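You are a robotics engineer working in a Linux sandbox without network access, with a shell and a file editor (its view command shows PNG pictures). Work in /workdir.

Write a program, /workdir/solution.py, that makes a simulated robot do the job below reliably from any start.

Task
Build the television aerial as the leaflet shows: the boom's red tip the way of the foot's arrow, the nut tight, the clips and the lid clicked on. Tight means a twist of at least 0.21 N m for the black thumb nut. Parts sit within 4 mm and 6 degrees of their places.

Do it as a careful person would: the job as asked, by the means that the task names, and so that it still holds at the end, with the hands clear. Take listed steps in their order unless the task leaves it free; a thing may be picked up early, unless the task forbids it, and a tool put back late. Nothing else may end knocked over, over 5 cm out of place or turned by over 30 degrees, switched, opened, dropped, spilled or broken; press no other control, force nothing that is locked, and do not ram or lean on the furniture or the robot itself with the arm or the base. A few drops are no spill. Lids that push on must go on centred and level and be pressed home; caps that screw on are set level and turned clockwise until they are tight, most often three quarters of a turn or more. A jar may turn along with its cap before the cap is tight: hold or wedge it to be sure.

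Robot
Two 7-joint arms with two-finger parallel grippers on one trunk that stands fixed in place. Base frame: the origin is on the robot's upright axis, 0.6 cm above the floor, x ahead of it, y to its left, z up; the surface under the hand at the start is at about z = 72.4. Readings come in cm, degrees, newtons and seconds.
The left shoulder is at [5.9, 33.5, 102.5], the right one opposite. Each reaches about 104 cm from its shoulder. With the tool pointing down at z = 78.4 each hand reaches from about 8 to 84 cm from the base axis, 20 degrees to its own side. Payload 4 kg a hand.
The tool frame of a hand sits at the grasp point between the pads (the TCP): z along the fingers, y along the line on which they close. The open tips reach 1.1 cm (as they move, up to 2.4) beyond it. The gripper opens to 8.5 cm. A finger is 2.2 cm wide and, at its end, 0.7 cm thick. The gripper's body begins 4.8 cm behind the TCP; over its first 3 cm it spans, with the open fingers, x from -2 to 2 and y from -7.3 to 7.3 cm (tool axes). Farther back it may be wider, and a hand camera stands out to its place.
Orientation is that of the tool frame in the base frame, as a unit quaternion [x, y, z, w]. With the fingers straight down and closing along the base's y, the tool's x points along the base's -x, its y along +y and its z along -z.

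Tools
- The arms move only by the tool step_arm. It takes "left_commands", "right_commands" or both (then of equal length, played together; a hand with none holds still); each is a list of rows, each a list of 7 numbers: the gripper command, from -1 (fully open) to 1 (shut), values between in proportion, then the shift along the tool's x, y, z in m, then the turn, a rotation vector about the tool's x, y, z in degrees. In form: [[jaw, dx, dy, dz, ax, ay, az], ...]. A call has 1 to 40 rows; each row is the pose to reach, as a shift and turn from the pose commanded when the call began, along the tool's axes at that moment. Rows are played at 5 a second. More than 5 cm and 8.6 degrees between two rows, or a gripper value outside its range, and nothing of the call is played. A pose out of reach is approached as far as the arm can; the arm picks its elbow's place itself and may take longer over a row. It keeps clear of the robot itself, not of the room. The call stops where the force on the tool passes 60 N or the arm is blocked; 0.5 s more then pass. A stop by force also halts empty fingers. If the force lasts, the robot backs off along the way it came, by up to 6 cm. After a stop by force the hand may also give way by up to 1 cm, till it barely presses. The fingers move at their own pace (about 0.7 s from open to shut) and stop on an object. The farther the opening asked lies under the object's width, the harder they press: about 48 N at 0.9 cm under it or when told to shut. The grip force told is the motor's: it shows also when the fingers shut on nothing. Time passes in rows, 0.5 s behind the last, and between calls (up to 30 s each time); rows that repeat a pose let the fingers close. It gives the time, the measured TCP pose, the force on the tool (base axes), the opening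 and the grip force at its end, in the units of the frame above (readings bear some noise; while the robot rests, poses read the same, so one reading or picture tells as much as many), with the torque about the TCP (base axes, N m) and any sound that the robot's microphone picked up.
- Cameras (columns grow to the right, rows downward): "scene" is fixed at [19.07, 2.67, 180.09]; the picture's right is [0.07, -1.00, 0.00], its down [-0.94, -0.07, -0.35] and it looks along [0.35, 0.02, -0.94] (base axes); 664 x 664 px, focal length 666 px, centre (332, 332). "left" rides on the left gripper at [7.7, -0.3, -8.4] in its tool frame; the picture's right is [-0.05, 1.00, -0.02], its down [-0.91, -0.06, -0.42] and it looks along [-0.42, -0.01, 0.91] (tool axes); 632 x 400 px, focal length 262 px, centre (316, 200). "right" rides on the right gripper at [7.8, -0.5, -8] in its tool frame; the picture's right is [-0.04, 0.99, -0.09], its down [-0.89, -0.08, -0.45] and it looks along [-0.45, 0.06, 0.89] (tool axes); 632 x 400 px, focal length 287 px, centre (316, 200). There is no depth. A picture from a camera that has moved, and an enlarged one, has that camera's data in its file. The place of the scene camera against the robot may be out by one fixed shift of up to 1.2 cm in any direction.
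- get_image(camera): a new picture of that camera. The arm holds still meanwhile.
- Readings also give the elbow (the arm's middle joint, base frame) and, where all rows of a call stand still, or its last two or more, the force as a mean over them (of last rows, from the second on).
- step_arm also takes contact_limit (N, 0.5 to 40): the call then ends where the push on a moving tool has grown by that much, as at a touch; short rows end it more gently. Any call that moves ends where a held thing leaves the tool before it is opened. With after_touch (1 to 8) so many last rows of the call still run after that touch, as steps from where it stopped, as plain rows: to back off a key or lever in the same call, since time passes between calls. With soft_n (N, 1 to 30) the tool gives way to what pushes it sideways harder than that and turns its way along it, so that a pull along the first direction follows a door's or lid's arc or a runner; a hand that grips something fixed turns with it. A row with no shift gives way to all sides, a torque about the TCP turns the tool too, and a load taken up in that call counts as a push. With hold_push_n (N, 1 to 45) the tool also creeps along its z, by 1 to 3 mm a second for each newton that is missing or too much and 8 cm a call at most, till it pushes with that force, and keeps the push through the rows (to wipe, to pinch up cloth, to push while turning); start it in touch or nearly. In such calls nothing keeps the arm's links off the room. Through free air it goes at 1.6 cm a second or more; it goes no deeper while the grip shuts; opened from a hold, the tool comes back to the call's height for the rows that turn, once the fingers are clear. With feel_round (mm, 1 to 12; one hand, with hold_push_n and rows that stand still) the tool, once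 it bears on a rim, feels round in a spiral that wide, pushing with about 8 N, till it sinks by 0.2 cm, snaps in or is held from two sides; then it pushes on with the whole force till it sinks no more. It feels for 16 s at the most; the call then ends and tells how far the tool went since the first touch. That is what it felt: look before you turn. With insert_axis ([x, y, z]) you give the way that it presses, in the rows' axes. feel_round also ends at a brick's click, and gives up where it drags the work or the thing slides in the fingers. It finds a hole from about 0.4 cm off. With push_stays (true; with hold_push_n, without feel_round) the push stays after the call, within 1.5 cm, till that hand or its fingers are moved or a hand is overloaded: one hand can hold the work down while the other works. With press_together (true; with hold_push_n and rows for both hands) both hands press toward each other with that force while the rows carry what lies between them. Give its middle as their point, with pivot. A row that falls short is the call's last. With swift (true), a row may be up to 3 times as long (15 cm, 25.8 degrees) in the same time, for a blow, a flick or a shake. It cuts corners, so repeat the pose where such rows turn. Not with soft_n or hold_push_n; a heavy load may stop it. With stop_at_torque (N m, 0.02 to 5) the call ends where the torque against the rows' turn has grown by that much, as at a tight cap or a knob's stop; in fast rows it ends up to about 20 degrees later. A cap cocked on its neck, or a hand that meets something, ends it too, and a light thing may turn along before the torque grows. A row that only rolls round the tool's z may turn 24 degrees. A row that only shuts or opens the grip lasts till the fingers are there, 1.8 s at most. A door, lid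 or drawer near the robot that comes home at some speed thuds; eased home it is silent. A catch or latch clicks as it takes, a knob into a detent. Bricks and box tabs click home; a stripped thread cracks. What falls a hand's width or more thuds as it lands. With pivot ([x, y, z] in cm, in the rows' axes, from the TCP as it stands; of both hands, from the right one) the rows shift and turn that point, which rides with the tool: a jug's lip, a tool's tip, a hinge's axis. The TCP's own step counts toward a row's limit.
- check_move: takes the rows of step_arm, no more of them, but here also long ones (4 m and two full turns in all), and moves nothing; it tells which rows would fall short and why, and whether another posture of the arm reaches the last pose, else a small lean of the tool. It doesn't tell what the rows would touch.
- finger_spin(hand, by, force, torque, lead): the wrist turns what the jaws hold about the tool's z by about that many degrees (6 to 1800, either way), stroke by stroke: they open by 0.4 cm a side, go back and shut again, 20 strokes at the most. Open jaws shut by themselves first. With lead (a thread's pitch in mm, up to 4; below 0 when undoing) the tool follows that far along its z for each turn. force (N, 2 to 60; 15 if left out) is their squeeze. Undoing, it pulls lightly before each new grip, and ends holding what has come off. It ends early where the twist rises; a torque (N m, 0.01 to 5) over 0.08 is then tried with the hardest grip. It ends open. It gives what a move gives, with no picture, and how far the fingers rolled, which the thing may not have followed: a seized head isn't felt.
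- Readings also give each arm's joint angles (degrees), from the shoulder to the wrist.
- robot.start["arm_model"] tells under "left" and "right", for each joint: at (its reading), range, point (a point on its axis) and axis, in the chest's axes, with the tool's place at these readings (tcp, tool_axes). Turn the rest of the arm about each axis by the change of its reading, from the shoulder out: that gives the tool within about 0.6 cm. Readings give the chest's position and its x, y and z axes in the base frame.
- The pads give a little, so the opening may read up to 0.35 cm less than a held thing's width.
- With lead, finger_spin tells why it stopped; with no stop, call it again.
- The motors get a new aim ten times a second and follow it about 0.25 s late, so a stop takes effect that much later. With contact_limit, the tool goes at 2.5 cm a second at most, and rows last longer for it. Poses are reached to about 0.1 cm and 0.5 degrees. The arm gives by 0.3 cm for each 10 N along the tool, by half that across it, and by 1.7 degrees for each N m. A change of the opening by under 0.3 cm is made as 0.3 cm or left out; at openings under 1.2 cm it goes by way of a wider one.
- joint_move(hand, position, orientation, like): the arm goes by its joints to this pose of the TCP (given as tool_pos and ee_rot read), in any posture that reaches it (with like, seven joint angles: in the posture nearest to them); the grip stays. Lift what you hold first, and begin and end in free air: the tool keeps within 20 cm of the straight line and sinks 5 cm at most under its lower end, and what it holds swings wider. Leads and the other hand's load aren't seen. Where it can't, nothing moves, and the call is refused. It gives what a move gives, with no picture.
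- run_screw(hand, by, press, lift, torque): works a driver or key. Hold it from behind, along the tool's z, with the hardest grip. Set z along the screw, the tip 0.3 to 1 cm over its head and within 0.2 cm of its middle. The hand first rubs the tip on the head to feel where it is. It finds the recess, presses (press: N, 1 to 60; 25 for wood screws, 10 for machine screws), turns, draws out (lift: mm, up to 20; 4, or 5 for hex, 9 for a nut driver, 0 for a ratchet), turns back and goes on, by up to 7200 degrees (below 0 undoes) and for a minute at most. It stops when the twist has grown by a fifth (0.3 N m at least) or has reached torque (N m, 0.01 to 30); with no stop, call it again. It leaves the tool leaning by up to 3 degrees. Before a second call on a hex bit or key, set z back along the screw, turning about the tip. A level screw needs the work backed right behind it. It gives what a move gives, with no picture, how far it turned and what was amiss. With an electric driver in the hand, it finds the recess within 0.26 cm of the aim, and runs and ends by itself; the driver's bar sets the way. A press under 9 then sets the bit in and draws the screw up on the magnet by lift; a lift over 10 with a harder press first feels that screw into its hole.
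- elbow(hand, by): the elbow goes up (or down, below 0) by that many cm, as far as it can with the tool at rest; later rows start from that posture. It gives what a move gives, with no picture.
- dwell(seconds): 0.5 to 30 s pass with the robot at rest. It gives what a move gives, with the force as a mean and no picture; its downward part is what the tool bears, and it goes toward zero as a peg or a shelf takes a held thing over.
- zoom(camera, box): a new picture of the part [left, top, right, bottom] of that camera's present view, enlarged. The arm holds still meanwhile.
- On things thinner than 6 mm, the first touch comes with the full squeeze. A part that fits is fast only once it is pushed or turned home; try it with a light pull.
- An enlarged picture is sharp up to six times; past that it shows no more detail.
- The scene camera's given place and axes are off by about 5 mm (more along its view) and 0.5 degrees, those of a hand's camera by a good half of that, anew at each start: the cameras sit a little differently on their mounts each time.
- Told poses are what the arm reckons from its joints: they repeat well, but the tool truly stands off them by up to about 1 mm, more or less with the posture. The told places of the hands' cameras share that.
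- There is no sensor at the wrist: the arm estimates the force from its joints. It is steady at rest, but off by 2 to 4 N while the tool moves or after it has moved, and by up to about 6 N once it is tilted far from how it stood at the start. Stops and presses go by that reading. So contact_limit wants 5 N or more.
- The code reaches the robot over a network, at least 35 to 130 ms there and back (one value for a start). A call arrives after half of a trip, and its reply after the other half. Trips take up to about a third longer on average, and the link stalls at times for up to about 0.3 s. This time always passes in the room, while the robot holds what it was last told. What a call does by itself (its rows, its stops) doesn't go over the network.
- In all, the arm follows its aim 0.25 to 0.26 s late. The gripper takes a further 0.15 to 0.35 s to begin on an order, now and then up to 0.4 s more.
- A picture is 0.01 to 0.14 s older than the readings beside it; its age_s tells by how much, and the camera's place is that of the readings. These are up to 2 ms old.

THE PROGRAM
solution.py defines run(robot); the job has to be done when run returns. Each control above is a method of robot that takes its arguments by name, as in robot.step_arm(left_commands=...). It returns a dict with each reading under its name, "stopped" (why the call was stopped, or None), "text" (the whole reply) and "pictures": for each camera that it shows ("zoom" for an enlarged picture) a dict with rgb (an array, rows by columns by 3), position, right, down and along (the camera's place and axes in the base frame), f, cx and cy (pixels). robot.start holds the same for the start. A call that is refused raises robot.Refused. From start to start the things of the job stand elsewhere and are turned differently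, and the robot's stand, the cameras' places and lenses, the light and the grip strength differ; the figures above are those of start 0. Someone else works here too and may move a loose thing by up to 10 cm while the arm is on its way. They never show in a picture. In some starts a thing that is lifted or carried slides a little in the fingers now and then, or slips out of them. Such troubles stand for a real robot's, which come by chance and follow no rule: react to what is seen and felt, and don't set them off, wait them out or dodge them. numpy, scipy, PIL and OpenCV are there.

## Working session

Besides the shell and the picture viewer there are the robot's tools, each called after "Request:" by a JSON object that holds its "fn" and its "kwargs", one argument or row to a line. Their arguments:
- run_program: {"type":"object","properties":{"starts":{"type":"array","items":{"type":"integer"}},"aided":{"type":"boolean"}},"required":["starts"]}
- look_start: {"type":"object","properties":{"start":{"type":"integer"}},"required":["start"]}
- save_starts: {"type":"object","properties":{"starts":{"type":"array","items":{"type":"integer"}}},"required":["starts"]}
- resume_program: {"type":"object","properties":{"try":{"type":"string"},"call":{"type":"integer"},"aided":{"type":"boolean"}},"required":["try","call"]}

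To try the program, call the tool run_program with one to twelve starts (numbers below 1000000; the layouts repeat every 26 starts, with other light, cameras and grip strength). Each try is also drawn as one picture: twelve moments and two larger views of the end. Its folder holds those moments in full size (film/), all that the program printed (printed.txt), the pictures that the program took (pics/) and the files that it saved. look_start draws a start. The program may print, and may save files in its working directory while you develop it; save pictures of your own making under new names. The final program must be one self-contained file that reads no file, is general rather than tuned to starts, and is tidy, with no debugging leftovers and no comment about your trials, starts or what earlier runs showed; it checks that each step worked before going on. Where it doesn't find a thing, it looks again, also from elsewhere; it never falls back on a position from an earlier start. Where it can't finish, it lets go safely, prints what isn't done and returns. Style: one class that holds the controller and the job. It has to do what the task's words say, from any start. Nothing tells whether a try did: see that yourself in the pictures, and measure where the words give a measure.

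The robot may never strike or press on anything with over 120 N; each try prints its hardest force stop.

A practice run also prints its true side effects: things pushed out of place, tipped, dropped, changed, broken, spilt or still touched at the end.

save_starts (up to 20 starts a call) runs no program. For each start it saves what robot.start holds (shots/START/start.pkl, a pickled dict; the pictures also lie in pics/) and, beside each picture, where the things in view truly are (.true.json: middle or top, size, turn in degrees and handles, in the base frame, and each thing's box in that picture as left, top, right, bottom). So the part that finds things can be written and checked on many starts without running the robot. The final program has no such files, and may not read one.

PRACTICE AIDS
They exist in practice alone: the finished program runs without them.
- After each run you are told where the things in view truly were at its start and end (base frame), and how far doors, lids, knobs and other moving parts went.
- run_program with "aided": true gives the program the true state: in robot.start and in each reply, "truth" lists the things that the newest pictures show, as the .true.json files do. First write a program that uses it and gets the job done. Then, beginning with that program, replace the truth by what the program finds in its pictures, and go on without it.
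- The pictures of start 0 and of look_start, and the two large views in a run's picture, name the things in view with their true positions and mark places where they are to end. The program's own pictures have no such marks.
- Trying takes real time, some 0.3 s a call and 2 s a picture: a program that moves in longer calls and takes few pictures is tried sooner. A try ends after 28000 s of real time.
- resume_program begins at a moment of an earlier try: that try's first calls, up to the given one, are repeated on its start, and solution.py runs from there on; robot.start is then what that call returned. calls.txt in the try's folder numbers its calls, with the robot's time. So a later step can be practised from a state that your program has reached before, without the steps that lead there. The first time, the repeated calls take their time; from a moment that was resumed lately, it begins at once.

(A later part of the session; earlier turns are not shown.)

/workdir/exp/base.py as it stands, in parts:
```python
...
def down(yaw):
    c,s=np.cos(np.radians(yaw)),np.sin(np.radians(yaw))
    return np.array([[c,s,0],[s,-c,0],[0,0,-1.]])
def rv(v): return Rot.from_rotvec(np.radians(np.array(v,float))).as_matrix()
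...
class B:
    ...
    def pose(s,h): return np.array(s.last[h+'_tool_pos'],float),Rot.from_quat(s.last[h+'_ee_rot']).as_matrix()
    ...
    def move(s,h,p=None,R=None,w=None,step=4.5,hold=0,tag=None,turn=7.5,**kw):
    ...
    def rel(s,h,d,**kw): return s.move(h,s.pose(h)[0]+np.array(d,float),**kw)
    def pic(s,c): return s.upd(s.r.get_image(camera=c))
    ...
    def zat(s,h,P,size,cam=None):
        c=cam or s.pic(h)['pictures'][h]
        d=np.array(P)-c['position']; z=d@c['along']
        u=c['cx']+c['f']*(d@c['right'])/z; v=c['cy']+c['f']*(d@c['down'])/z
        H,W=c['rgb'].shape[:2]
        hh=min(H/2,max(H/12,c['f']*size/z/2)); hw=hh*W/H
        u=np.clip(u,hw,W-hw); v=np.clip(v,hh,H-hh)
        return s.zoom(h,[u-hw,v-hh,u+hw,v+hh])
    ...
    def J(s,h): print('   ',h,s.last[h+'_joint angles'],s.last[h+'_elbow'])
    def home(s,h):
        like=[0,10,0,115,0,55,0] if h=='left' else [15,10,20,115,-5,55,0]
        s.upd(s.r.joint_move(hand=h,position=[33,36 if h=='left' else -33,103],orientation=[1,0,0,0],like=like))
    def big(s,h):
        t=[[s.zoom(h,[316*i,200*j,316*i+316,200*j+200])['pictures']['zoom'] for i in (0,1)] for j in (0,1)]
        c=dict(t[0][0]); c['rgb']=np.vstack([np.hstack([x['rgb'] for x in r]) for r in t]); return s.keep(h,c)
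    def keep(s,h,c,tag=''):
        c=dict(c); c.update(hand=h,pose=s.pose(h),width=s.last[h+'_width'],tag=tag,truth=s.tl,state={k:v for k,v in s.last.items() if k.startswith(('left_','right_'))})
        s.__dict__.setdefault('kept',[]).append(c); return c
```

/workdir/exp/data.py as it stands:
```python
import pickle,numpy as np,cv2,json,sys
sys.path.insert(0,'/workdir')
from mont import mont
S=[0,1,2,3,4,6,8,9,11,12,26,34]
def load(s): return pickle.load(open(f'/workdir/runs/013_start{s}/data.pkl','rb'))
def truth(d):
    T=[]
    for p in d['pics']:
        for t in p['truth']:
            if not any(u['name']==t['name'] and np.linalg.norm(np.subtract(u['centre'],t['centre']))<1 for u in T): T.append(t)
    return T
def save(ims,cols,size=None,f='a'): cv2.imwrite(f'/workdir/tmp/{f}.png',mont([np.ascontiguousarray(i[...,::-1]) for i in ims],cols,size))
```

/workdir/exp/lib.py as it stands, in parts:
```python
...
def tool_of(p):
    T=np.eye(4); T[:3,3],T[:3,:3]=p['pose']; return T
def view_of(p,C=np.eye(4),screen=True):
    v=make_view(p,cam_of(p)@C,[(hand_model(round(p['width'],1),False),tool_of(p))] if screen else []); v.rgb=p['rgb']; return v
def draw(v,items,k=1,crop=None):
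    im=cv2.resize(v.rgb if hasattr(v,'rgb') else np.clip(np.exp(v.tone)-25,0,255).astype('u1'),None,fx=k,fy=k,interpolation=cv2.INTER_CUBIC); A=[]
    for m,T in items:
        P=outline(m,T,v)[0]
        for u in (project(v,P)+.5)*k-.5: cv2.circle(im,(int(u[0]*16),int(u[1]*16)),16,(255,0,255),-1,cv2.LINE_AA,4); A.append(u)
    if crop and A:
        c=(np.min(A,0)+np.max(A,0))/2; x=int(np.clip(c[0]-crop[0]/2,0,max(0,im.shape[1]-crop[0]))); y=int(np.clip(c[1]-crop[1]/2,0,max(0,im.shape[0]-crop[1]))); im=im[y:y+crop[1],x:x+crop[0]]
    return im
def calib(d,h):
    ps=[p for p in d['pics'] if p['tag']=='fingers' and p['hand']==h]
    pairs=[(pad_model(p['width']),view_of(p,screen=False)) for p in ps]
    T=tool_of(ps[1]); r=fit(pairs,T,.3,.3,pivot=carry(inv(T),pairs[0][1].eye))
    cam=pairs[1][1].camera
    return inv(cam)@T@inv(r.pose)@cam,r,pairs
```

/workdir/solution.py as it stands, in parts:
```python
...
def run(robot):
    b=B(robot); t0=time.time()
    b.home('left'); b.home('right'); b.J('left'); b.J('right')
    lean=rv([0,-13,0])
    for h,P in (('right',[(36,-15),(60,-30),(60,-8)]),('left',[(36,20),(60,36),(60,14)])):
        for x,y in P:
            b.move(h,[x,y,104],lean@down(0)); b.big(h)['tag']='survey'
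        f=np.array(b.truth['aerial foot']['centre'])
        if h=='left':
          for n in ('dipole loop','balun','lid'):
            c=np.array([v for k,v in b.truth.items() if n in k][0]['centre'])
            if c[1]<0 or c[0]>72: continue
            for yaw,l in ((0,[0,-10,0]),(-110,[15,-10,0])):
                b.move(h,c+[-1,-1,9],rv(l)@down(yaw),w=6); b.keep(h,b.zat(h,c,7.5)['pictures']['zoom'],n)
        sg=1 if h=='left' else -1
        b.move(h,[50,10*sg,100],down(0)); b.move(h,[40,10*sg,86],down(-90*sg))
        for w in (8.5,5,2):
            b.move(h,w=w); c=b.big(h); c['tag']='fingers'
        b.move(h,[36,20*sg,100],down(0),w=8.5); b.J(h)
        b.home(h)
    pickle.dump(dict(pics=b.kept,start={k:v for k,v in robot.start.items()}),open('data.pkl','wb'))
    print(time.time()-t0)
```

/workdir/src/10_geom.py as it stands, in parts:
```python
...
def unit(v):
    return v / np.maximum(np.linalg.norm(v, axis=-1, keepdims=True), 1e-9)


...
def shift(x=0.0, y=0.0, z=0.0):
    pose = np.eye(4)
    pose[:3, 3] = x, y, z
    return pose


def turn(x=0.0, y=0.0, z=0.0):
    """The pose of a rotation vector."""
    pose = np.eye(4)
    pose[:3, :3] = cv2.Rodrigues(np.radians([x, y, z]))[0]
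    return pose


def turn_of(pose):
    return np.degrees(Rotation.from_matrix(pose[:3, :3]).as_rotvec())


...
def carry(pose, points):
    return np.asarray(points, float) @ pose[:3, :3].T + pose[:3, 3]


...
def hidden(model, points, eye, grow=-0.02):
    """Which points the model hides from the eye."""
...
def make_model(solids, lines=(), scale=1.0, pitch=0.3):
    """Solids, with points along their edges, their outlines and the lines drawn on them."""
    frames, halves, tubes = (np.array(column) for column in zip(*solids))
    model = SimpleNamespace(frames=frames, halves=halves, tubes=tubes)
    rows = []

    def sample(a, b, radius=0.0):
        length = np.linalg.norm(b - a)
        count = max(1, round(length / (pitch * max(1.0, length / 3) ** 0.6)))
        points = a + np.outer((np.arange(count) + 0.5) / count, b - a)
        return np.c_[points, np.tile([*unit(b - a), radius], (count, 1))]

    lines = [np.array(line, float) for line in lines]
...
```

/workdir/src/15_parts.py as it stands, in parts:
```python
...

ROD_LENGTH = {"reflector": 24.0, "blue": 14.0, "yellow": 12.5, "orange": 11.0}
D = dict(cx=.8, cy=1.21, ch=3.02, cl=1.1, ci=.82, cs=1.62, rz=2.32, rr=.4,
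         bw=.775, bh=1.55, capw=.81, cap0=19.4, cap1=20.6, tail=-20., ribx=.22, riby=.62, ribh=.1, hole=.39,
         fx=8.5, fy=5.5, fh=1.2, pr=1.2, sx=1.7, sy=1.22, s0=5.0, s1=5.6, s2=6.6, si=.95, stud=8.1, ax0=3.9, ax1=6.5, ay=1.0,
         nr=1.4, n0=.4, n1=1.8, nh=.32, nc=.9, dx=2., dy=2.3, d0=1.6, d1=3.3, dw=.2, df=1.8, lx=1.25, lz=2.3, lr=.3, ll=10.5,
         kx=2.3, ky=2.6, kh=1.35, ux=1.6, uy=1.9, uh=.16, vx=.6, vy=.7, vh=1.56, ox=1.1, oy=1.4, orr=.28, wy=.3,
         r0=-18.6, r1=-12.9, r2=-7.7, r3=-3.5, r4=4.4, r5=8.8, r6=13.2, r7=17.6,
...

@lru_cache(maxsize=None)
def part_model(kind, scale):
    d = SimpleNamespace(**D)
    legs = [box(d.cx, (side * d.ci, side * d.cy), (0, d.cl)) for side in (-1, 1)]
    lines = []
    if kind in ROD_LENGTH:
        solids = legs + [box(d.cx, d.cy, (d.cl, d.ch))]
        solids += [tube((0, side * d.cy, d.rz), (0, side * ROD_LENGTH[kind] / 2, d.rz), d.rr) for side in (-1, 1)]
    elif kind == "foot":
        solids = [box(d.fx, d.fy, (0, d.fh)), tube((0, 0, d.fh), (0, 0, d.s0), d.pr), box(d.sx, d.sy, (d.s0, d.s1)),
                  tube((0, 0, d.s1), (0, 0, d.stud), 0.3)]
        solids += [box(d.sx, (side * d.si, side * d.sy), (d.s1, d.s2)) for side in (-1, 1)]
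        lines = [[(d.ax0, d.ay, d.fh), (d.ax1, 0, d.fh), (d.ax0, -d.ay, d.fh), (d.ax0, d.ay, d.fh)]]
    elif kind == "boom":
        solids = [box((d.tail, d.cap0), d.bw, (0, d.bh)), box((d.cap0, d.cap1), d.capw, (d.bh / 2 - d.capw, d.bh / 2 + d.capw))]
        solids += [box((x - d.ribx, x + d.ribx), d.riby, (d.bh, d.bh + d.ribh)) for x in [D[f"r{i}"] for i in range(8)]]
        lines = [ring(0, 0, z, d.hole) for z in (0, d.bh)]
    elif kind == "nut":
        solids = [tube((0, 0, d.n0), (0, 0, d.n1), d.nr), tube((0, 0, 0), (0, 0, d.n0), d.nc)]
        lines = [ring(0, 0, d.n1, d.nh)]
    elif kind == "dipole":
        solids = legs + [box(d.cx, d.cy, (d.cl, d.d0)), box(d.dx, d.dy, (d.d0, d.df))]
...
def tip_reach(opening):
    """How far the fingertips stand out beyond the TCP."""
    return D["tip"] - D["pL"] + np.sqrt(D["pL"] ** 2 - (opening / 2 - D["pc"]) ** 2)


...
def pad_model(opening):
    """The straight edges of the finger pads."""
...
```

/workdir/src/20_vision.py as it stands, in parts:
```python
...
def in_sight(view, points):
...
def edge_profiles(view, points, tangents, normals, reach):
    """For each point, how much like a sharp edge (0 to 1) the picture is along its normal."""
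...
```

View /workdir/tmp/a.png

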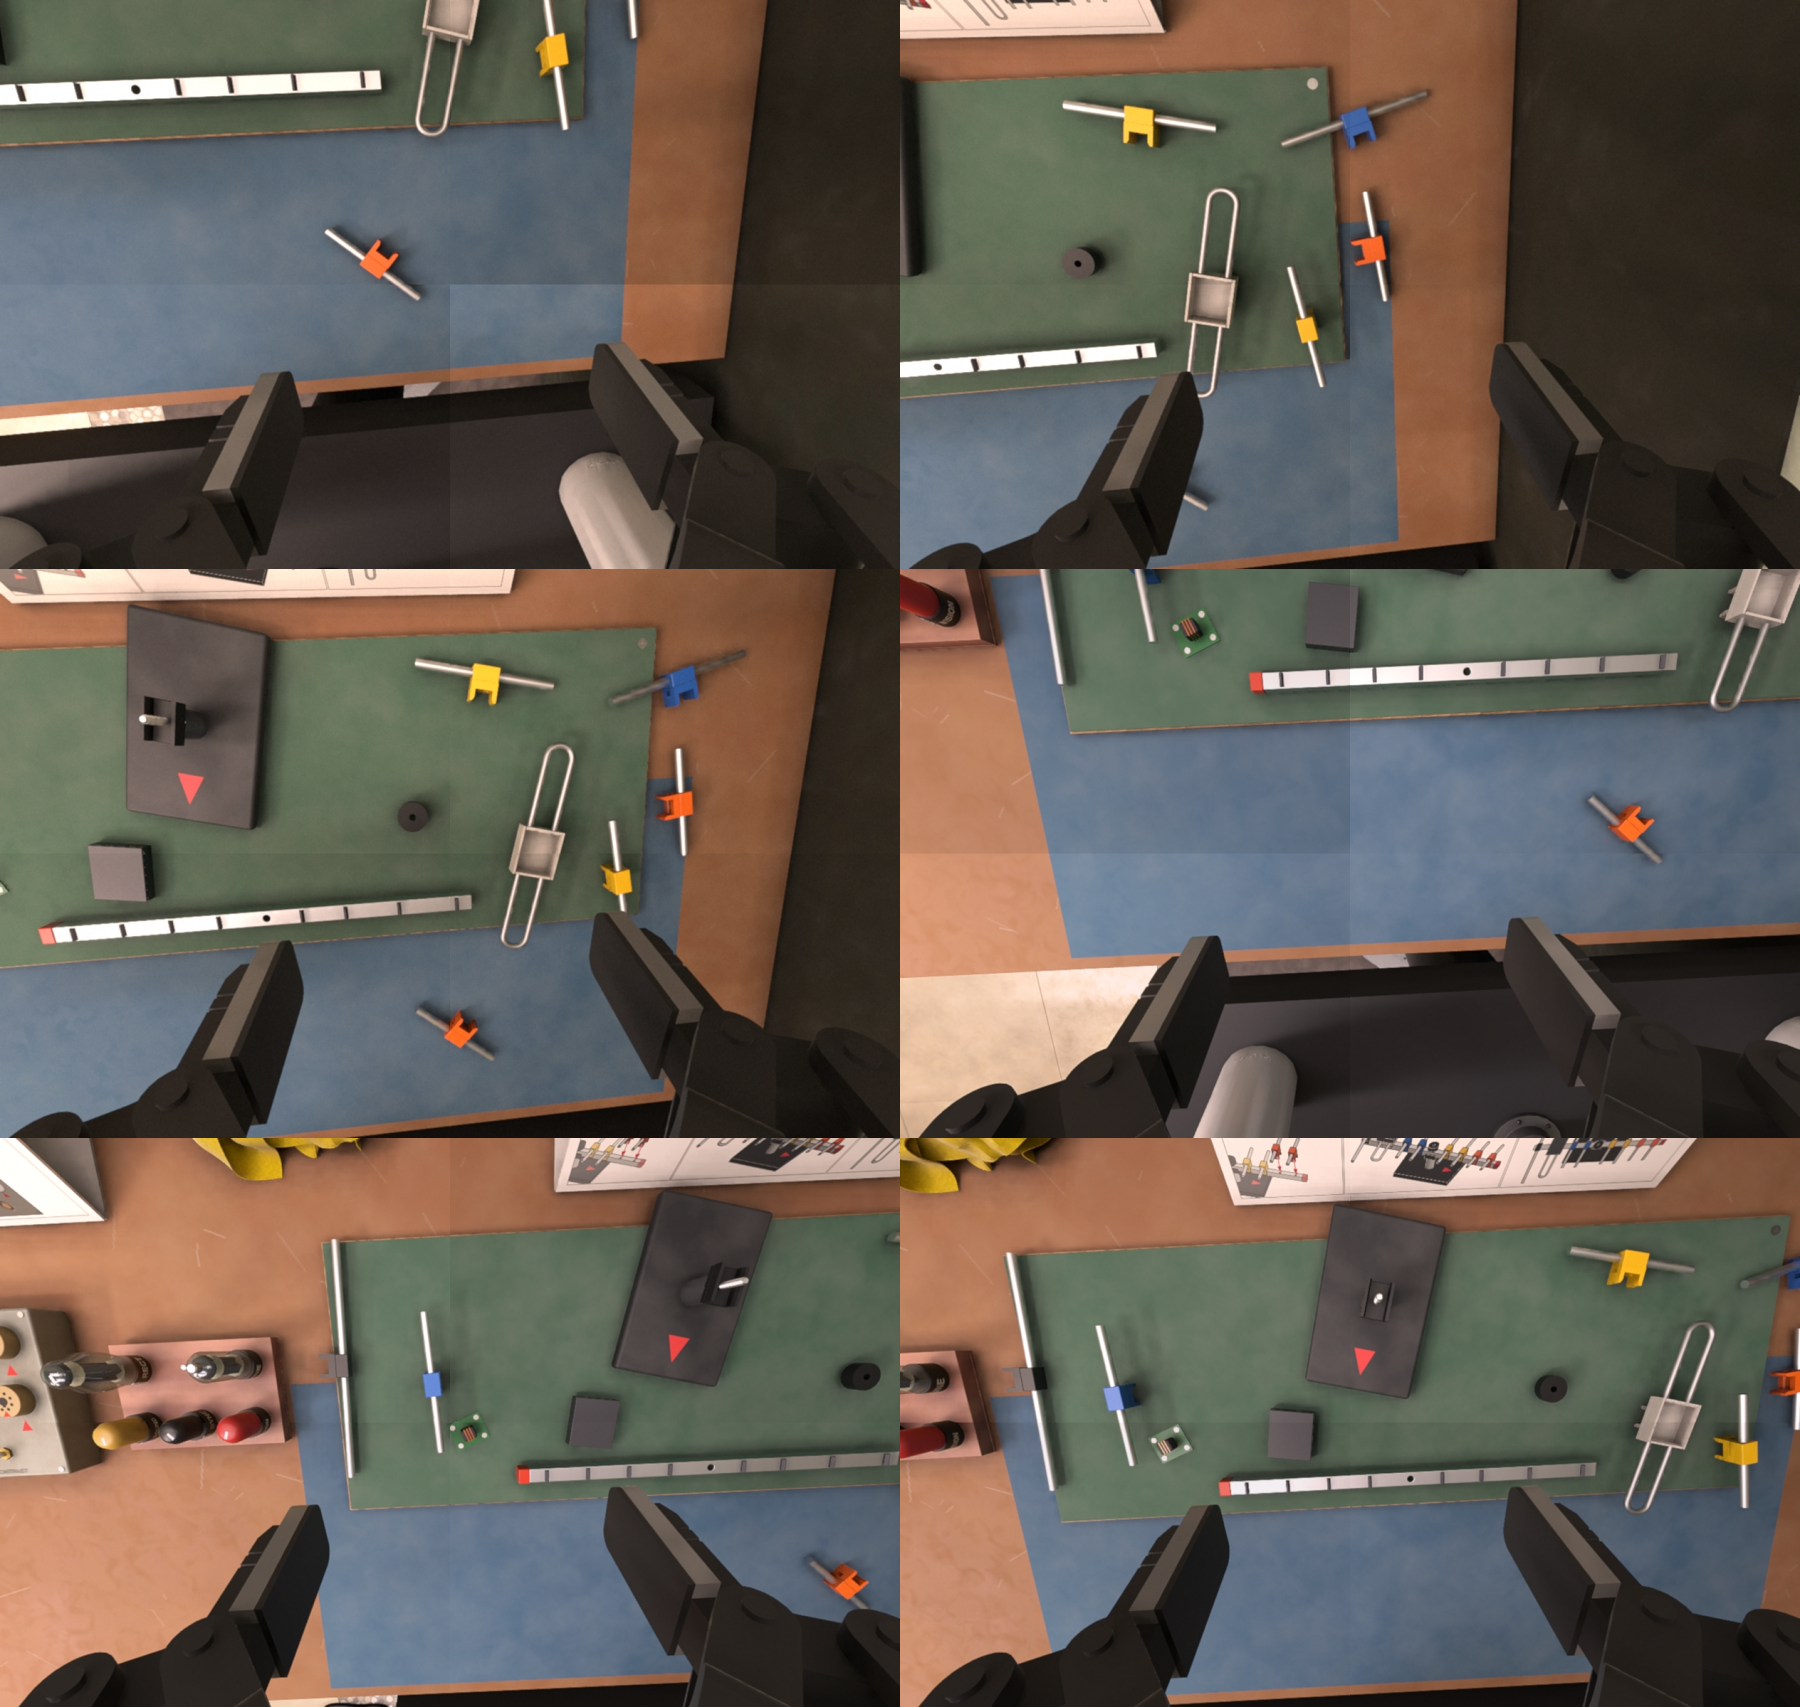

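```bash
cd /workdir && python - <<'E'
import re
s=open('src/10_geom.py').read()
s=s.replace('''    frames, halves, tubes = (np.array(column) for column in zip(*solids))
    model = SimpleNamespace(frames=frames, halves=halves, tubes=tubes)
''','''    frames = np.reshape([solid[0] for solid in solids], (-1, 4, 4))
    halves = np.reshape([solid[1] for solid in solids], (-1, 3))
    model = SimpleNamespace(frames=frames, halves=halves, tubes=np.array([solid[2] for solid in solids], bool))
''')
open('src/10_geom.py','w').write(s)
s=open('src/15_parts.py').read()
a=s.index('    d = SimpleNamespace(**D)\n    tip, solids'); b=s.index('@lru_cache(maxsize=None)\ndef hand_model')
s=s[:a]+'''    d = SimpleNamespace(**D)
    tip, lines = tip_reach(opening), []
    root = tip - d.pl
    for side in (-1, 1):
        inner, lining, outer = (side * (opening / 2 + depth) for depth in (d.po, d.pk, d.pt))
        lines += [[(d.px, lining, tip - 0.45), (d.px, lining, root), (d.px, outer, root), (d.px, outer, tip - 0.45)],
                  [(d.px - .13, inner, tip - d.pe), (d.px - .13, outer, tip - d.pe)],
                  [(0.6, inner, tip), (-0.6, inner, tip)], [(-d.px, inner, tip - 0.45), (-d.px, inner, root)]]
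    return make_model([], lines, pitch=0.1)


'''+s[b:]
s=s.replace('pt=.75,','pt=.67, pe=.09,').replace('pk=.14','pk=.19')
open('src/15_parts.py','w').write(s)
E
cd exp && cat > t2.py <<'E'
from lib import *
DS=[]
for s in S[:6]:
    d=load(s); d['pics']=[p for p in d['pics'] if p['tag']=='fingers']; DS.append(d)
def ev():
    pad_model.cache_clear()
    R=[calib(d,h) for d in DS for h in ('left','right')]
    return np.mean([r[1].score for r in R]),np.mean([np.r_[r[0][:3,3],turn_of(r[0])] for r in R],0)
best=ev(); print(best)
for it in range(2):
  for k,st in dict(pt=.015,pk=.015,po=.015,pe=.03,pl=.03,pc=.05,pL=.06).items():
    v=D[k]; sc=[]
    for u in (-1,1): D[k]=v+u*st; sc.append(ev()[0])
    c=sc[0]+sc[1]-2*best[0]
    u=np.clip(-(sc[1]-sc[0])/2/c,-2,2) if c<0 else np.sign(sc[1]-sc[0])*2
    D[k]=round(v+u*st,3); n=ev()
    if n[0]>best[0]: best=n
    else: D[k]=v
    print(k,D[k],'%.4f'%best[0],best[1],flush=True)
E
time python t2.py
```

```text
(np.float64(0.9747131191416837), array([ 0.02,  0.03, -0.02,  0.36, -0.06,  0.06]))
pt 0.7 0.9748 [ 0.02  0.02 -0.05  0.37 -0.06  0.05]
pk 0.205 0.9748 [ 0.02  0.02 -0.06  0.37 -0.05  0.05]
po 0.03 0.9751 [ 0.02  0.02 -0.1   0.4  -0.06  0.05]
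pe 0.15 0.9753 [ 0.02  0.01 -0.11  0.24 -0.05  0.05]
pl 3.76 0.9754 [ 0.02  0.01 -0.11  0.27 -0.05  0.05]
pc 0.49 0.9754 [ 0.02  0.01 -0.11  0.27 -0.05  0.05]
pL 5.71 0.9754 [ 0.02  0.01 -0.11  0.27 -0.05  0.05]
pt 0.67 0.9756 [ 0.02  0.02 -0.08  0.23 -0.05  0.06]
pk 0.175 0.9756 [ 0.03  0.03 -0.06  0.23 -0.06  0.05]
po 0.03 0.9756 [ 0.03  0.03 -0.06  0.23 -0.06  0.05]
pe 0.163 0.9757 [ 0.03  0.03 -0.06  0.2  -0.06  0.05]
pl 3.759 0.9757 [ 0.03  0.02 -0.06  0.2  -0.06  0.05]
pc 0.49 0.9757 [ 0.03  0.02 -0.06  0.2  -0.06  0.05]
pL 5.71 0.9757 [ 0.03  0.02 -0.06  0.2  -0.06  0.05]
real	0m48.162s
user	1m32.826s
sys	0m2.462s
```

```bash
cd /workdir/exp && cat > t3.py <<'E'
from lib import *
ims=[]
for s,h in ((0,'left'),(4,'right')):
    d=load(s); C,r,pairs=calib(d,h)
    m,v=pairs[2]
    ims.append(draw(v,[(m,r.pose)],4,(800,800)))
save(ims,2)
E
python t3.py
```

```text
(no output)
```

View /workdir/tmp/a.png

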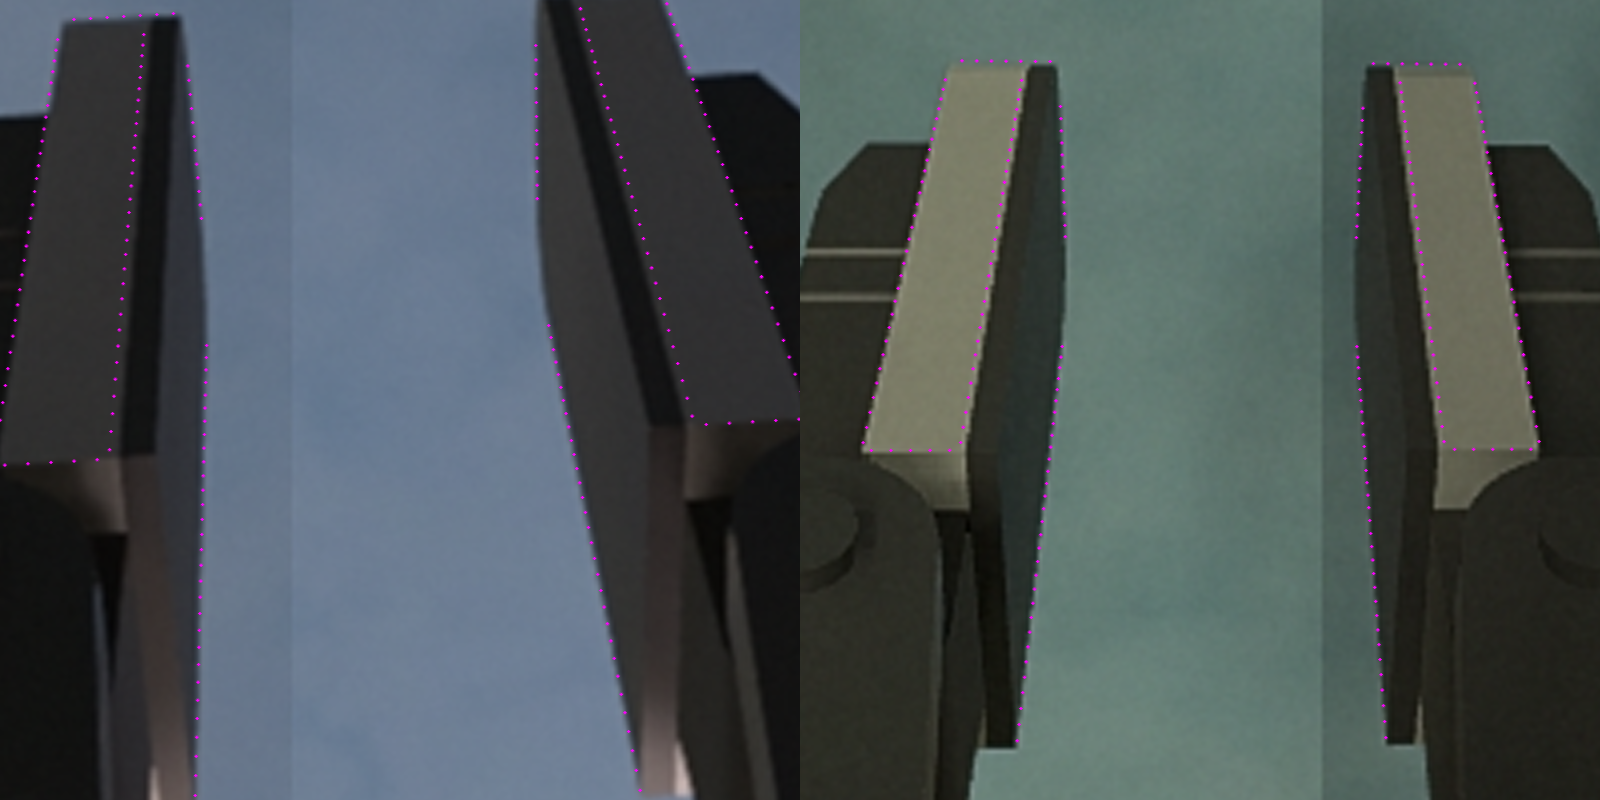

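```bash
cd /workdir/exp && cat > refine.py <<'E'
from lib import *
def clear(): part_model.cache_clear(); pad_model.cache_clear()
def pts(model,pose,view):
    eye=carry(inv(pose),view.eye); across=np.cross(model.tangents,unit(eye-model.points)); n=unit(across)
    return model.points+n*model.radii[:,None],n,across,eye
def refine(cases,keys,rounds=3,win=(.15,.08,.05),prior=.3,verbose=True):
    """case: dict(pairs=[(fn,view)],pose,slack,swing,pivot)"""
    for it in range(rounds):
        clear(); w0=win[min(it,len(win)-1)]; rows=[]
        for c in cases:
            r=fit([(f(),v) for f,v in c['pairs']],c['pose'],c['slack'],c['swing'],c.get('pivot',(0,0,0))); c['r']=r; T=r.pose
            c['rows']=[]
            for f,v in c['pairs']:
                m=f(); P,n,ac,eye=pts(m,T,v)
                seen=(np.linalg.norm(ac,axis=1)>.3)&~hidden(m,P,eye); W=carry(T,P); seen[seen]=in_sight(v,W[seen])
                if seen.sum()<6: continue
                N=n[seen]@T[:3,:3].T
                pr=edge_profiles(v,W[seen],m.tangents[seen]@T[:3,:3].T,N,.4); off=np.linspace(-.4,.4,pr.shape[1])
                pull=pr**2*np.exp(-.5*(off/w0)**2); k=pull.argmax(1)
                p2=pr**2*np.exp(-.5*((off-off[k][:,None])/.03)**2); res=(p2*off).sum(1)/(p2.sum(1)+1e-9)
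                ce=carry(T,c.get('pivot',(0,0,0)))
                c['rows'].append(dict(f=f,v=v,seen=seen,P=P,n=n,res=res,w=pull.max(1)/.08**2,E=np.c_[N,np.cross(W[seen]-ce,N)],J=[]))
        for k in keys:
            v0=D[k]; D[k]=v0+1e-5; clear()
            for c in cases:
                for q in c['rows']:
                    P=pts(q['f'](),c['r'].pose,q['v'])[0]
                    q['J'].append(np.clip(((P-q['P'])*q['n']).sum(1)[q['seen']]/1e-5,-3,3) if P.shape==q['P'].shape else np.zeros(q['seen'].sum()))
            D[k]=v0
        H=np.eye(len(keys))/prior**2; g=np.zeros(len(keys))
        for c in cases:
            if not c['rows']: continue
            E=np.vstack([q['E'] for q in c['rows']]); J=np.vstack([np.array(q['J']).T for q in c['rows']])
            w=np.concatenate([q['w'] for q in c['rows']]); r=np.concatenate([q['res'] for q in c['rows']])
            K=np.diag(1/np.r_[np.ones(3)*c['slack'],np.radians(np.ones(3)*c['swing'])]**2); pv=c.get('pivot',(0,0,0))
            mv=np.r_[carry(c['r'].pose,pv)-carry(c['pose'],pv),np.radians(turn_of(c['r'].pose@inv(c['pose'])))]; c['mv']=mv*[1,1,1,57.3,57.3,57.3]
            A=inv(E.T*w@E+K); B=E.T*w@J; b=E.T@(w*r)-K@mv
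            H+=J.T*w@J-B.T@A@B; g+=J.T@(w*r)-B.T@A@b
        dx=np.linalg.solve(H,g)
        for k,x in zip(keys,dx): D[k]=round(float(D[k]+x),3)
        clear()
        if verbose and it in(0,rounds-1): print('%.3f'%np.mean([c['r'].score for c in cases]),', '.join(f'{k}={D[k]}' for k in keys),'sd',np.sqrt(np.diag(inv(H))),'mv',np.mean([c['mv'] for c in cases if 'mv' in c],0),np.std([c['mv'] for c in cases if 'mv' in c],0),flush=True)
def setD(**kw):
    import re
    s=open('/workdir/src/15_parts.py').read()
    for k,v in kw.items(): s,n=re.subn(r'(?<=[( ])'+k+r'=-?[0-9.]+',f'{k}={v}',s,1); assert n,k
    open('/workdir/src/15_parts.py','w').write(s); D.update(kw); clear()
KIND={'aerial foot':'foot','aerial boom':'boom','green balun board':'balun','black thumb nut':'nut','long reflector rod':'reflector','folded dipole loop':'dipole','grey dipole lid':'lid','blue director rod':'blue','yellow director rod':'yellow','orange director rod':'orange'}
def scale_of(T): return round([t for t in T if t['name']=='aerial boom'][0]['size'][0]/40.6,3)
def pose_of(t): return shift(t['centre'][0],t['centre'][1],(t['foot_top_z'][0]+t['centre'][2]-t['size'][2]/2)/2)@turn(z=t['yaw'])
E
cat > t2.py <<'E'
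from refine import *
cases=[]
for s in S:
    d=load(s)
    for h in ('left','right'):
        ps=[p for p in d['pics'] if p['tag']=='fingers' and p['hand']==h]
        pairs=[((lambda w=p['width']:pad_model(w)),view_of(p,screen=False)) for p in ps]
        for _,v in pairs: del v.rgb
        T=tool_of(ps[1]); cases.append(dict(pairs=pairs,pose=T,slack=.3,swing=.3,pivot=carry(inv(T),pairs[0][1].eye)))
refine(cases,['pt','pk','po','pe','pc','pL','pl'],4,(.06,.04))
E
time python t2.py
```

```text
0.975 pt=0.657, pk=0.152, po=0.002, pe=0.168, pc=0.601, pL=5.632, pl=3.747 sd [0.   0.   0.   0.01 0.05 0.11 0.01] mv [-0.    0.   -0.06  0.07  0.    0.03] [0.18 0.23 0.32 0.37 0.15 0.14]
0.976 pt=0.657, pk=0.151, po=0.003, pe=0.173, pc=0.602, pL=5.634, pl=3.751 sd [0.   0.   0.   0.01 0.05 0.11 0.01] mv [-0.    0.01  0.03  0.05 -0.    0.03] [0.18 0.23 0.32 0.13 0.16 0.14]
real	0m8.554s
user	0m15.036s
sys	0m0.759s
```

```bash
cd /workdir/exp && cat > t4.py <<'E'
from refine import *
setD(pt=.657,pk=.15,po=0.,pe=.173,pc=.6,pL=5.63)
CAL={}
for s in S:
    d=load(s)
    for h in ('left','right'): CAL[s,h]=calib(d,h)[0]
pickle.dump(CAL,open('cal.pkl','wb'))
ims=[]
for s in (2,3):
    d=load(s); T=truth(d); sc=scale_of(T)
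    for p in d['pics']:
        if p['tag'] in('survey','fingers'): continue
        t=[t for t in T if p['tag'] in t['name']][0]; m=part_model(KIND[t['name']],sc); v=view_of(p,CAL[s,p['hand']])
        ims.append(draw(v,[(m,pose_of(t))],1,(450,400)))
save(ims,4)
E
time python t4.py
```

```text
real	0m2.740s
user	0m4.971s
sys	0m0.203s
```

View /workdir/tmp/a.png

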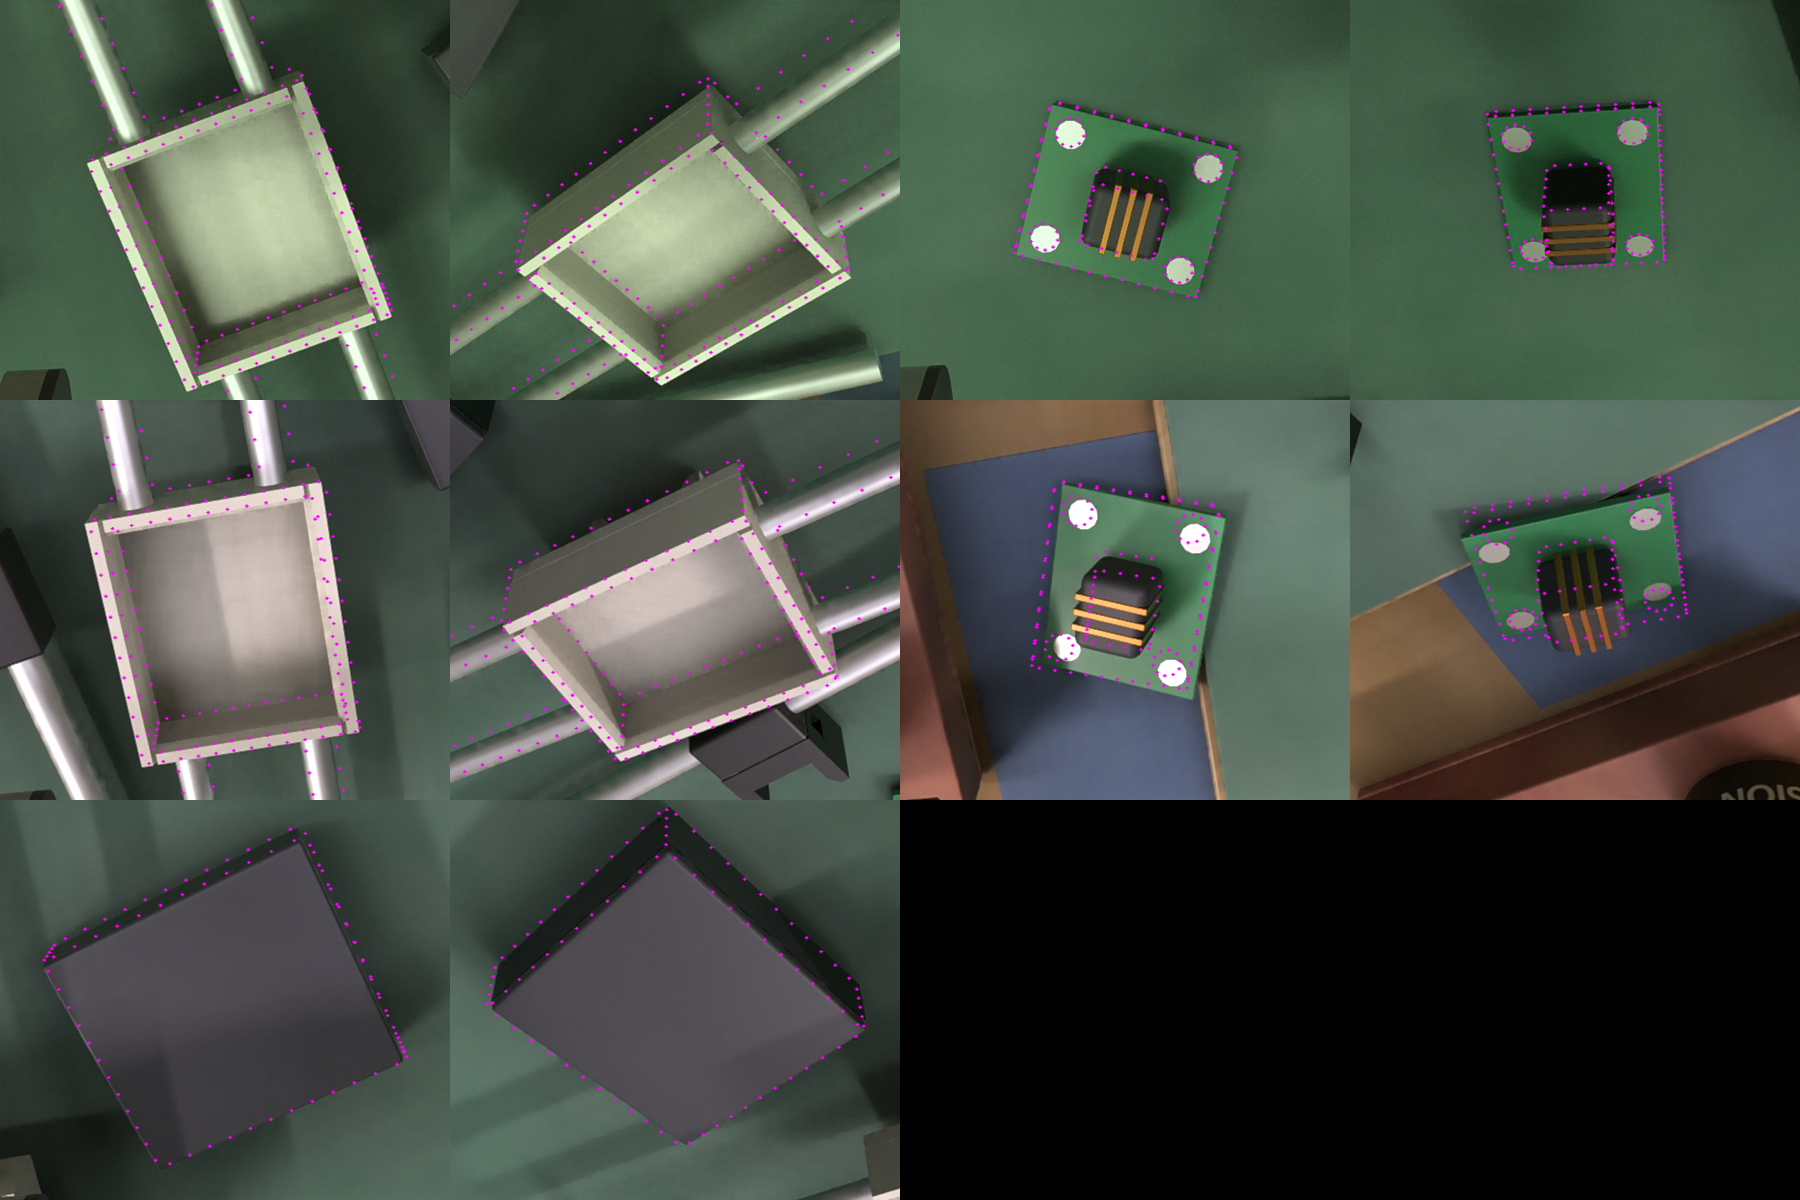

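```bash
cd /workdir && cat exp/base.py - > solution.py <<'E'
def run(robot):
    b=B(robot)
    b.show=lambda *a,**k:None
    b.home('left'); b.home('right'); b.pic('scene'); TL=list(b.tl)
    for h in ('right','left'):
        sg=1 if h=='left' else -1
        b.move(h,[50,10*sg,100],down(0)); b.move(h,[40,10*sg,86],down(-90*sg))
        for w in (8.5,5,2):
            b.move(h,w=w); c=b.big(h); c['tag']='fingers'
        b.move(h,[45,10*sg,98],down(0),w=8.5)
        n=0
        for t in TL:
            c=np.array(t['centre']); nm=t['name']
            if not any(k in nm for k in('foot','boom','nut','rod')) or (c[1]-5)*sg<0 or abs(c[1])>42 or c[1]<-28 or c[0]>74: continue
            if 'rod' in nm:
                if t['tilt']>3 or n>1: continue
                n+=1
            for yaw,l in ((0,[0,-10,0]),(-90*sg,[-10*sg,-15,0]),(-150*sg,[0,-25,0])):
                R=rv(l)@down(yaw)
                b.move(h,c+[0,0,1]-R[:,2]*(11 if 'foot' in nm else 8)-R[:,0],R)
                b.keep(h,b.zat(h,c+[0,0,2*('foot' in nm)],7)['pictures']['zoom'],nm)
                b.keep(h,b.zat(h,c,20)['pictures']['zoom'],nm)
            b.rel(h,[-3,0,12])
        b.move(h,[36,20*sg,100],down(0),w=8.5)
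        b.home(h)
    pickle.dump(dict(pics=b.kept,start={k:v for k,v in robot.start.items()}),open('data.pkl','wb'))
E
```

```text
(no output)
```

Request:
{"fn": "run_program", "kwargs": {
  "starts": [1,2,4,6],
  "aided": true
}}

```text
start 1: the program ran to its end; ended at 94 s after 91 calls; force stops 0; side effects: none; picture: runs/014_start1/film.png
truly, at the start (base frame, cm): aerial foot middle [62.2, -13.0, 78.2], turned -89.0 degrees; aerial boom middle [50.3, -5.4, 75.3], turned 88.0 degrees; green balun board middle [56.5, 11.7, 75.1], turned -159.0 degrees; black thumb nut middle [75.2, -39.7, 75.2], turned -68.0 degrees; long reflector rod middle [61.1, 30.6, 75.8], turned 79.0 degrees; folded dipole loop middle [61.0, 24.0, 75.9], turned 77.0 degrees; grey dipole lid middle [60.6, 18.1, 75.0], turned 158.0 degrees; blue director rod middle [52.3, -39.8, 75.1], turned -176.0 degrees; blue director rod middle [47.1, -44.6, 75.1], turned -19.0 degrees; yellow director rod middle [71.3, -48.4, 74.5], turned -100.0 degrees; yellow director rod middle [60.5, -44.4, 75.1], turned -63.0 degrees; orange director rod middle [52.9, -29.4, 75.8], turned 84.0 degrees; orange director rod middle [70.8, -28.9, 75.1], turned 87.0 degrees; green work board middle [61.8, -5.5, 74.0], turned -92.0 degrees; aerial leaflet middle [88.3, -7.0, 86.3], turned -92.0 degrees; red valve middle [60.4, 42.6, 77.7], turned -112.0 degrees
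truly, at the end (base frame, cm): aerial foot middle [62.2, -13.0, 78.2], turned -89.0 degrees; aerial boom middle [50.3, -5.4, 75.3], turned 88.0 degrees; green balun board middle [56.5, 11.7, 75.1], turned -159.0 degrees; black thumb nut middle [75.2, -39.7, 75.2], turned -68.0 degrees; long reflector rod middle [61.1, 30.6, 75.8], turned 79.0 degrees; folded dipole loop middle [61.0, 24.0, 75.9], turned 77.0 degrees; grey dipole lid middle [60.6, 18.1, 75.0], turned 158.0 degrees; blue director rod middle [47.1, -44.6, 75.1], turned -19.0 degrees; yellow director rod middle [71.3, -48.4, 74.5], turned -100.0 degrees; yellow director rod middle [60.5, -44.4, 75.1], turned -63.0 degrees; orange director rod middle [52.9, -29.4, 75.8], turned 84.0 degrees; orange director rod middle [70.8, -28.9, 75.1], turned 87.0 degrees; red valve middle [60.4, 42.6, 77.7], turned -112.0 degrees; black metal valve middle [60.6, 48.6, 77.5], turned -52.0 degrees; tall glass valve middle [66.5, 42.4, 79.4], turned -122.0 degrees; gold valve middle [60.8, 54.5, 77.7], turned -82.0 degrees

start 2: the program ran to its end; ended at 113 s after 107 calls; force stops 0; side effects: none; picture: runs/014_start2/film.png
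truly, at the start (base frame, cm): aerial foot middle [76.3, 19.4, 77.5], turned 95.0 degrees; aerial boom middle [60.5, 10.8, 74.5], turned 92.0 degrees; green balun board middle [65.6, 29.4, 74.3], turned -17.0 degrees; black thumb nut middle [69.7, -5.1, 74.4], turned 116.0 degrees; long reflector rod middle [80.2, 49.6, 74.3], turned 86.0 degrees; folded dipole loop middle [70.7, 44.6, 75.1], turned -71.0 degrees; grey dipole lid middle [72.8, 37.6, 74.2], turned 125.0 degrees; blue director rod middle [63.2, -17.1, 75.0], turned 93.0 degrees; blue director rod middle [84.4, -26.5, 74.3], turned -123.0 degrees; yellow director rod middle [58.9, -35.0, 73.5], turned 113.0 degrees; yellow director rod middle [61.8, -22.0, 75.0], turned 67.0 degrees; orange director rod middle [63.8, -11.4, 75.0], turned 101.0 degrees; orange director rod middle [65.1, 4.9, 74.3], turned -7.0 degrees; red valve middle [66.7, 56.9, 76.9], turned -108.0 degrees; green work board middle [71.5, 12.3, 73.1], turned -89.0 degrees
truly, at the end (base frame, cm): aerial foot middle [76.3, 19.4, 77.5], turned 95.0 degrees; aerial boom middle [60.5, 10.8, 74.5], turned 92.0 degrees; green balun board middle [65.6, 29.4, 74.3], turned -17.0 degrees; black thumb nut middle [69.7, -5.1, 74.4], turned 116.0 degrees; long reflector rod middle [80.2, 49.6, 74.3], turned 86.0 degrees; folded dipole loop middle [70.7, 44.6, 75.1], turned -71.0 degrees; grey dipole lid middle [72.8, 37.6, 74.2], turned 125.0 degrees; blue director rod middle [63.2, -17.1, 75.0], turned 93.0 degrees; blue director rod middle [84.4, -26.5, 74.3], turned -123.0 degrees; yellow director rod middle [58.9, -35.0, 73.5], turned 113.0 degrees; yellow director rod middle [61.8, -22.0, 75.0], turned 67.0 degrees; orange director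 rod middle [63.8, -11.4, 75.0], turned 101.0 degrees; orange director rod middle [65.1, 4.9, 74.3], turned -7.0 degrees

start 4: the program ran to its end; ended at 128 s after 123 calls; force stops 0; side effects: none; picture: runs/014_start4/film.png
truly, at the start (base frame, cm): aerial foot middle [69.2, 17.0, 79.0], turned -11.0 degrees; aerial boom middle [56.9, 13.1, 75.8], turned 96.0 degrees; green balun board middle [61.8, 34.7, 75.6], turned 151.0 degrees; black thumb nut middle [68.3, -26.5, 74.9], turned 9.0 degrees; long reflector rod middle [60.1, 55.9, 75.6], turned -92.0 degrees; folded dipole loop middle [65.1, 45.3, 76.5], turned 93.0 degrees; grey dipole lid middle [68.8, 39.7, 75.5], turned -130.0 degrees; blue director rod middle [62.9, -12.3, 76.3], turned 99.0 degrees; blue director rod middle [80.8, -27.8, 74.8], turned 123.0 degrees; yellow director rod middle [66.2, -4.6, 75.6], turned 40.0 degrees; yellow director rod middle [62.0, -21.5, 76.3], turned 109.0 degrees; orange director rod middle [53.6, -7.5, 74.8], turned -175.0 degrees; orange director rod middle [79.9, -8.0, 75.6], turned -124.0 degrees; green work board middle [67.5, 14.5, 74.4], turned -84.0 degrees
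truly, at the end (base frame, cm): aerial foot middle [69.2, 17.0, 79.0], turned -11.0 degrees; aerial boom middle [56.9, 13.1, 75.8], turned 96.0 degrees; green balun board middle [61.8, 34.7, 75.6], turned 151.0 degrees; black thumb nut middle [68.3, -26.5, 74.9], turned 9.0 degrees; long reflector rod middle [60.1, 55.9, 75.6], turned -92.0 degrees; folded dipole loop middle [65.1, 45.3, 76.5], turned 93.0 degrees; grey dipole lid middle [68.8, 39.7, 75.5], turned -130.0 degrees; blue director rod middle [62.9, -12.3, 76.3], turned 99.0 degrees; blue director rod middle [80.8, -27.8, 74.8], turned 123.0 degrees; yellow director rod middle [66.2, -4.6, 75.6], turned 40.0 degrees; yellow director rod middle [62.0, -21.5, 76.3], turned 109.0 degrees; orange director rod middle [79.9, -8.0, 75.6], turned -124.0 degrees; red valve middle [59.3, 61.8, 78.2], turned -104.0 degrees

start 6: the program ran to its end; ended at 112 s after 107 calls; force stops 0; side effects: none; picture: runs/014_start6/film.png
truly, at the start (base frame, cm): aerial foot middle [70.0, 14.4, 78.8], turned 76.0 degrees; aerial boom middle [59.5, 5.5, 75.6], turned 89.0 degrees; green balun board middle [62.6, 28.7, 75.4], turned 65.0 degrees; black thumb nut middle [66.5, -34.2, 74.8], turned -153.0 degrees; long reflector rod middle [70.2, 48.1, 74.7], turned -100.0 degrees; folded dipole loop middle [70.9, 35.9, 76.3], turned 100.0 degrees; grey dipole lid middle [73.2, 29.9, 75.3], turned 92.0 degrees; blue director rod middle [57.4, -27.4, 76.2], turned -84.0 degrees; blue director rod middle [78.9, -20.4, 75.4], turned 52.0 degrees; yellow director rod middle [79.3, -30.9, 75.4], turned -44.0 degrees; yellow director rod middle [60.3, -21.8, 76.2], turned -70.0 degrees; orange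 director rod middle [62.0, -17.3, 76.2], turned 105.0 degrees; orange director rod middle [63.9, -7.1, 75.4], turned 3.0 degrees; green work board middle [69.4, 5.7, 74.2], turned -93.0 degrees
truly, at the end (base frame, cm): aerial foot middle [70.0, 14.4, 78.8], turned 76.0 degrees; aerial boom middle [59.5, 5.5, 75.6], turned 89.0 degrees; green balun board middle [62.6, 28.7, 75.4], turned 65.0 degrees; black thumb nut middle [66.5, -34.2, 74.8], turned -153.0 degrees; long reflector rod middle [70.2, 48.1, 74.7], turned -100.0 degrees; folded dipole loop middle [70.9, 35.9, 76.3], turned 100.0 degrees; grey dipole lid middle [73.2, 29.9, 75.3], turned 92.0 degrees; blue director rod middle [57.4, -27.4, 76.2], turned -84.0 degrees; blue director rod middle [78.9, -20.4, 75.4], turned 52.0 degrees; yellow director rod middle [79.3, -30.9, 75.4], turned -44.0 degrees; yellow director rod middle [60.3, -21.8, 76.2], turned -70.0 degrees; orange director rod middle [62.0, -17.3, 76.2], turned 105.0 degrees; orange director rod middle [63.9, -7.1, 75.4], turned 3.0 degrees
```

```bash
cd /workdir/exp && cat >> refine.py <<'E'
def closeups(kinds):
    out=[]
    for run,SS in (('013',S),('014',(1,2,4,6))):
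        if run=='013' and not set(kinds)&{'dipole','balun','lid'}: continue
        for s in SS:
            d=pickle.load(open(f'/workdir/runs/{run}_start{s}/data.pkl','rb')); T=truth(d); sc=scale_of(T); C={h:calib(d,h)[0] for h in('left','right')}
            for p in d['pics']:
                if p['tag'] in('survey','fingers'): continue
                t=min([t for t in T if p['tag'] in t['name']],key=lambda t:np.linalg.norm(t['centre']-carry(tool_of(p),[0,0,8])))
                if KIND[t['name']] in kinds and t['tilt']<2: out.append((KIND[t['name']],sc,pose_of(t),view_of(p,C[p['hand']]),(run,s,tuple(t['centre']))))
    return out
def cases_of(cl):
    G={}
    for k,sc,T,v,key in cl: G.setdefault(key,dict(pairs=[],pose=T,slack=.06,swing=(.2,.2,.4)))['pairs'].append(((lambda k=k,sc=sc:part_model(k,sc)),v))
    return list(G.values())
E
cat > t5.py <<'E'
from refine import *
cl=closeups(['foot','boom','nut','orange','yellow','blue','reflector'])
print([(c[0],c[4][1]) for c in cl[::6]])
ims=[]
for k,idx in (('foot',(6,8,10,7)),('boom',(0,2,4)),('nut',(0,4)),('orange',(0,2,4))):
    c=[c for c in cl if c[0]==k]
    ims+=[draw(c[i][3],[(part_model(k,c[i][1]),c[i][2])],1)[:,91:541] for i in idx]
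save(ims,4)
E
python t5.py
```

```text
[('foot', 1), ('boom', 1), ('reflector', 1), ('nut', 2), ('blue', 2), ('yellow', 2), ('boom', 2), ('nut', 4), ('blue', 4), ('yellow', 4), ('foot', 4), ('boom', 4), ('blue', 6), ('yellow', 6), ('foot', 6), ('boom', 6)]Traceback (most recent call last):
  File "/workdir/exp/t5.py", line 7, in <module>
    ims+=[draw(c[i][3],[(part_model(k,c[i][1]),c[i][2])],1)[:,91:541] for i in idx]
               ~^^^
IndexError: list index out of range
```

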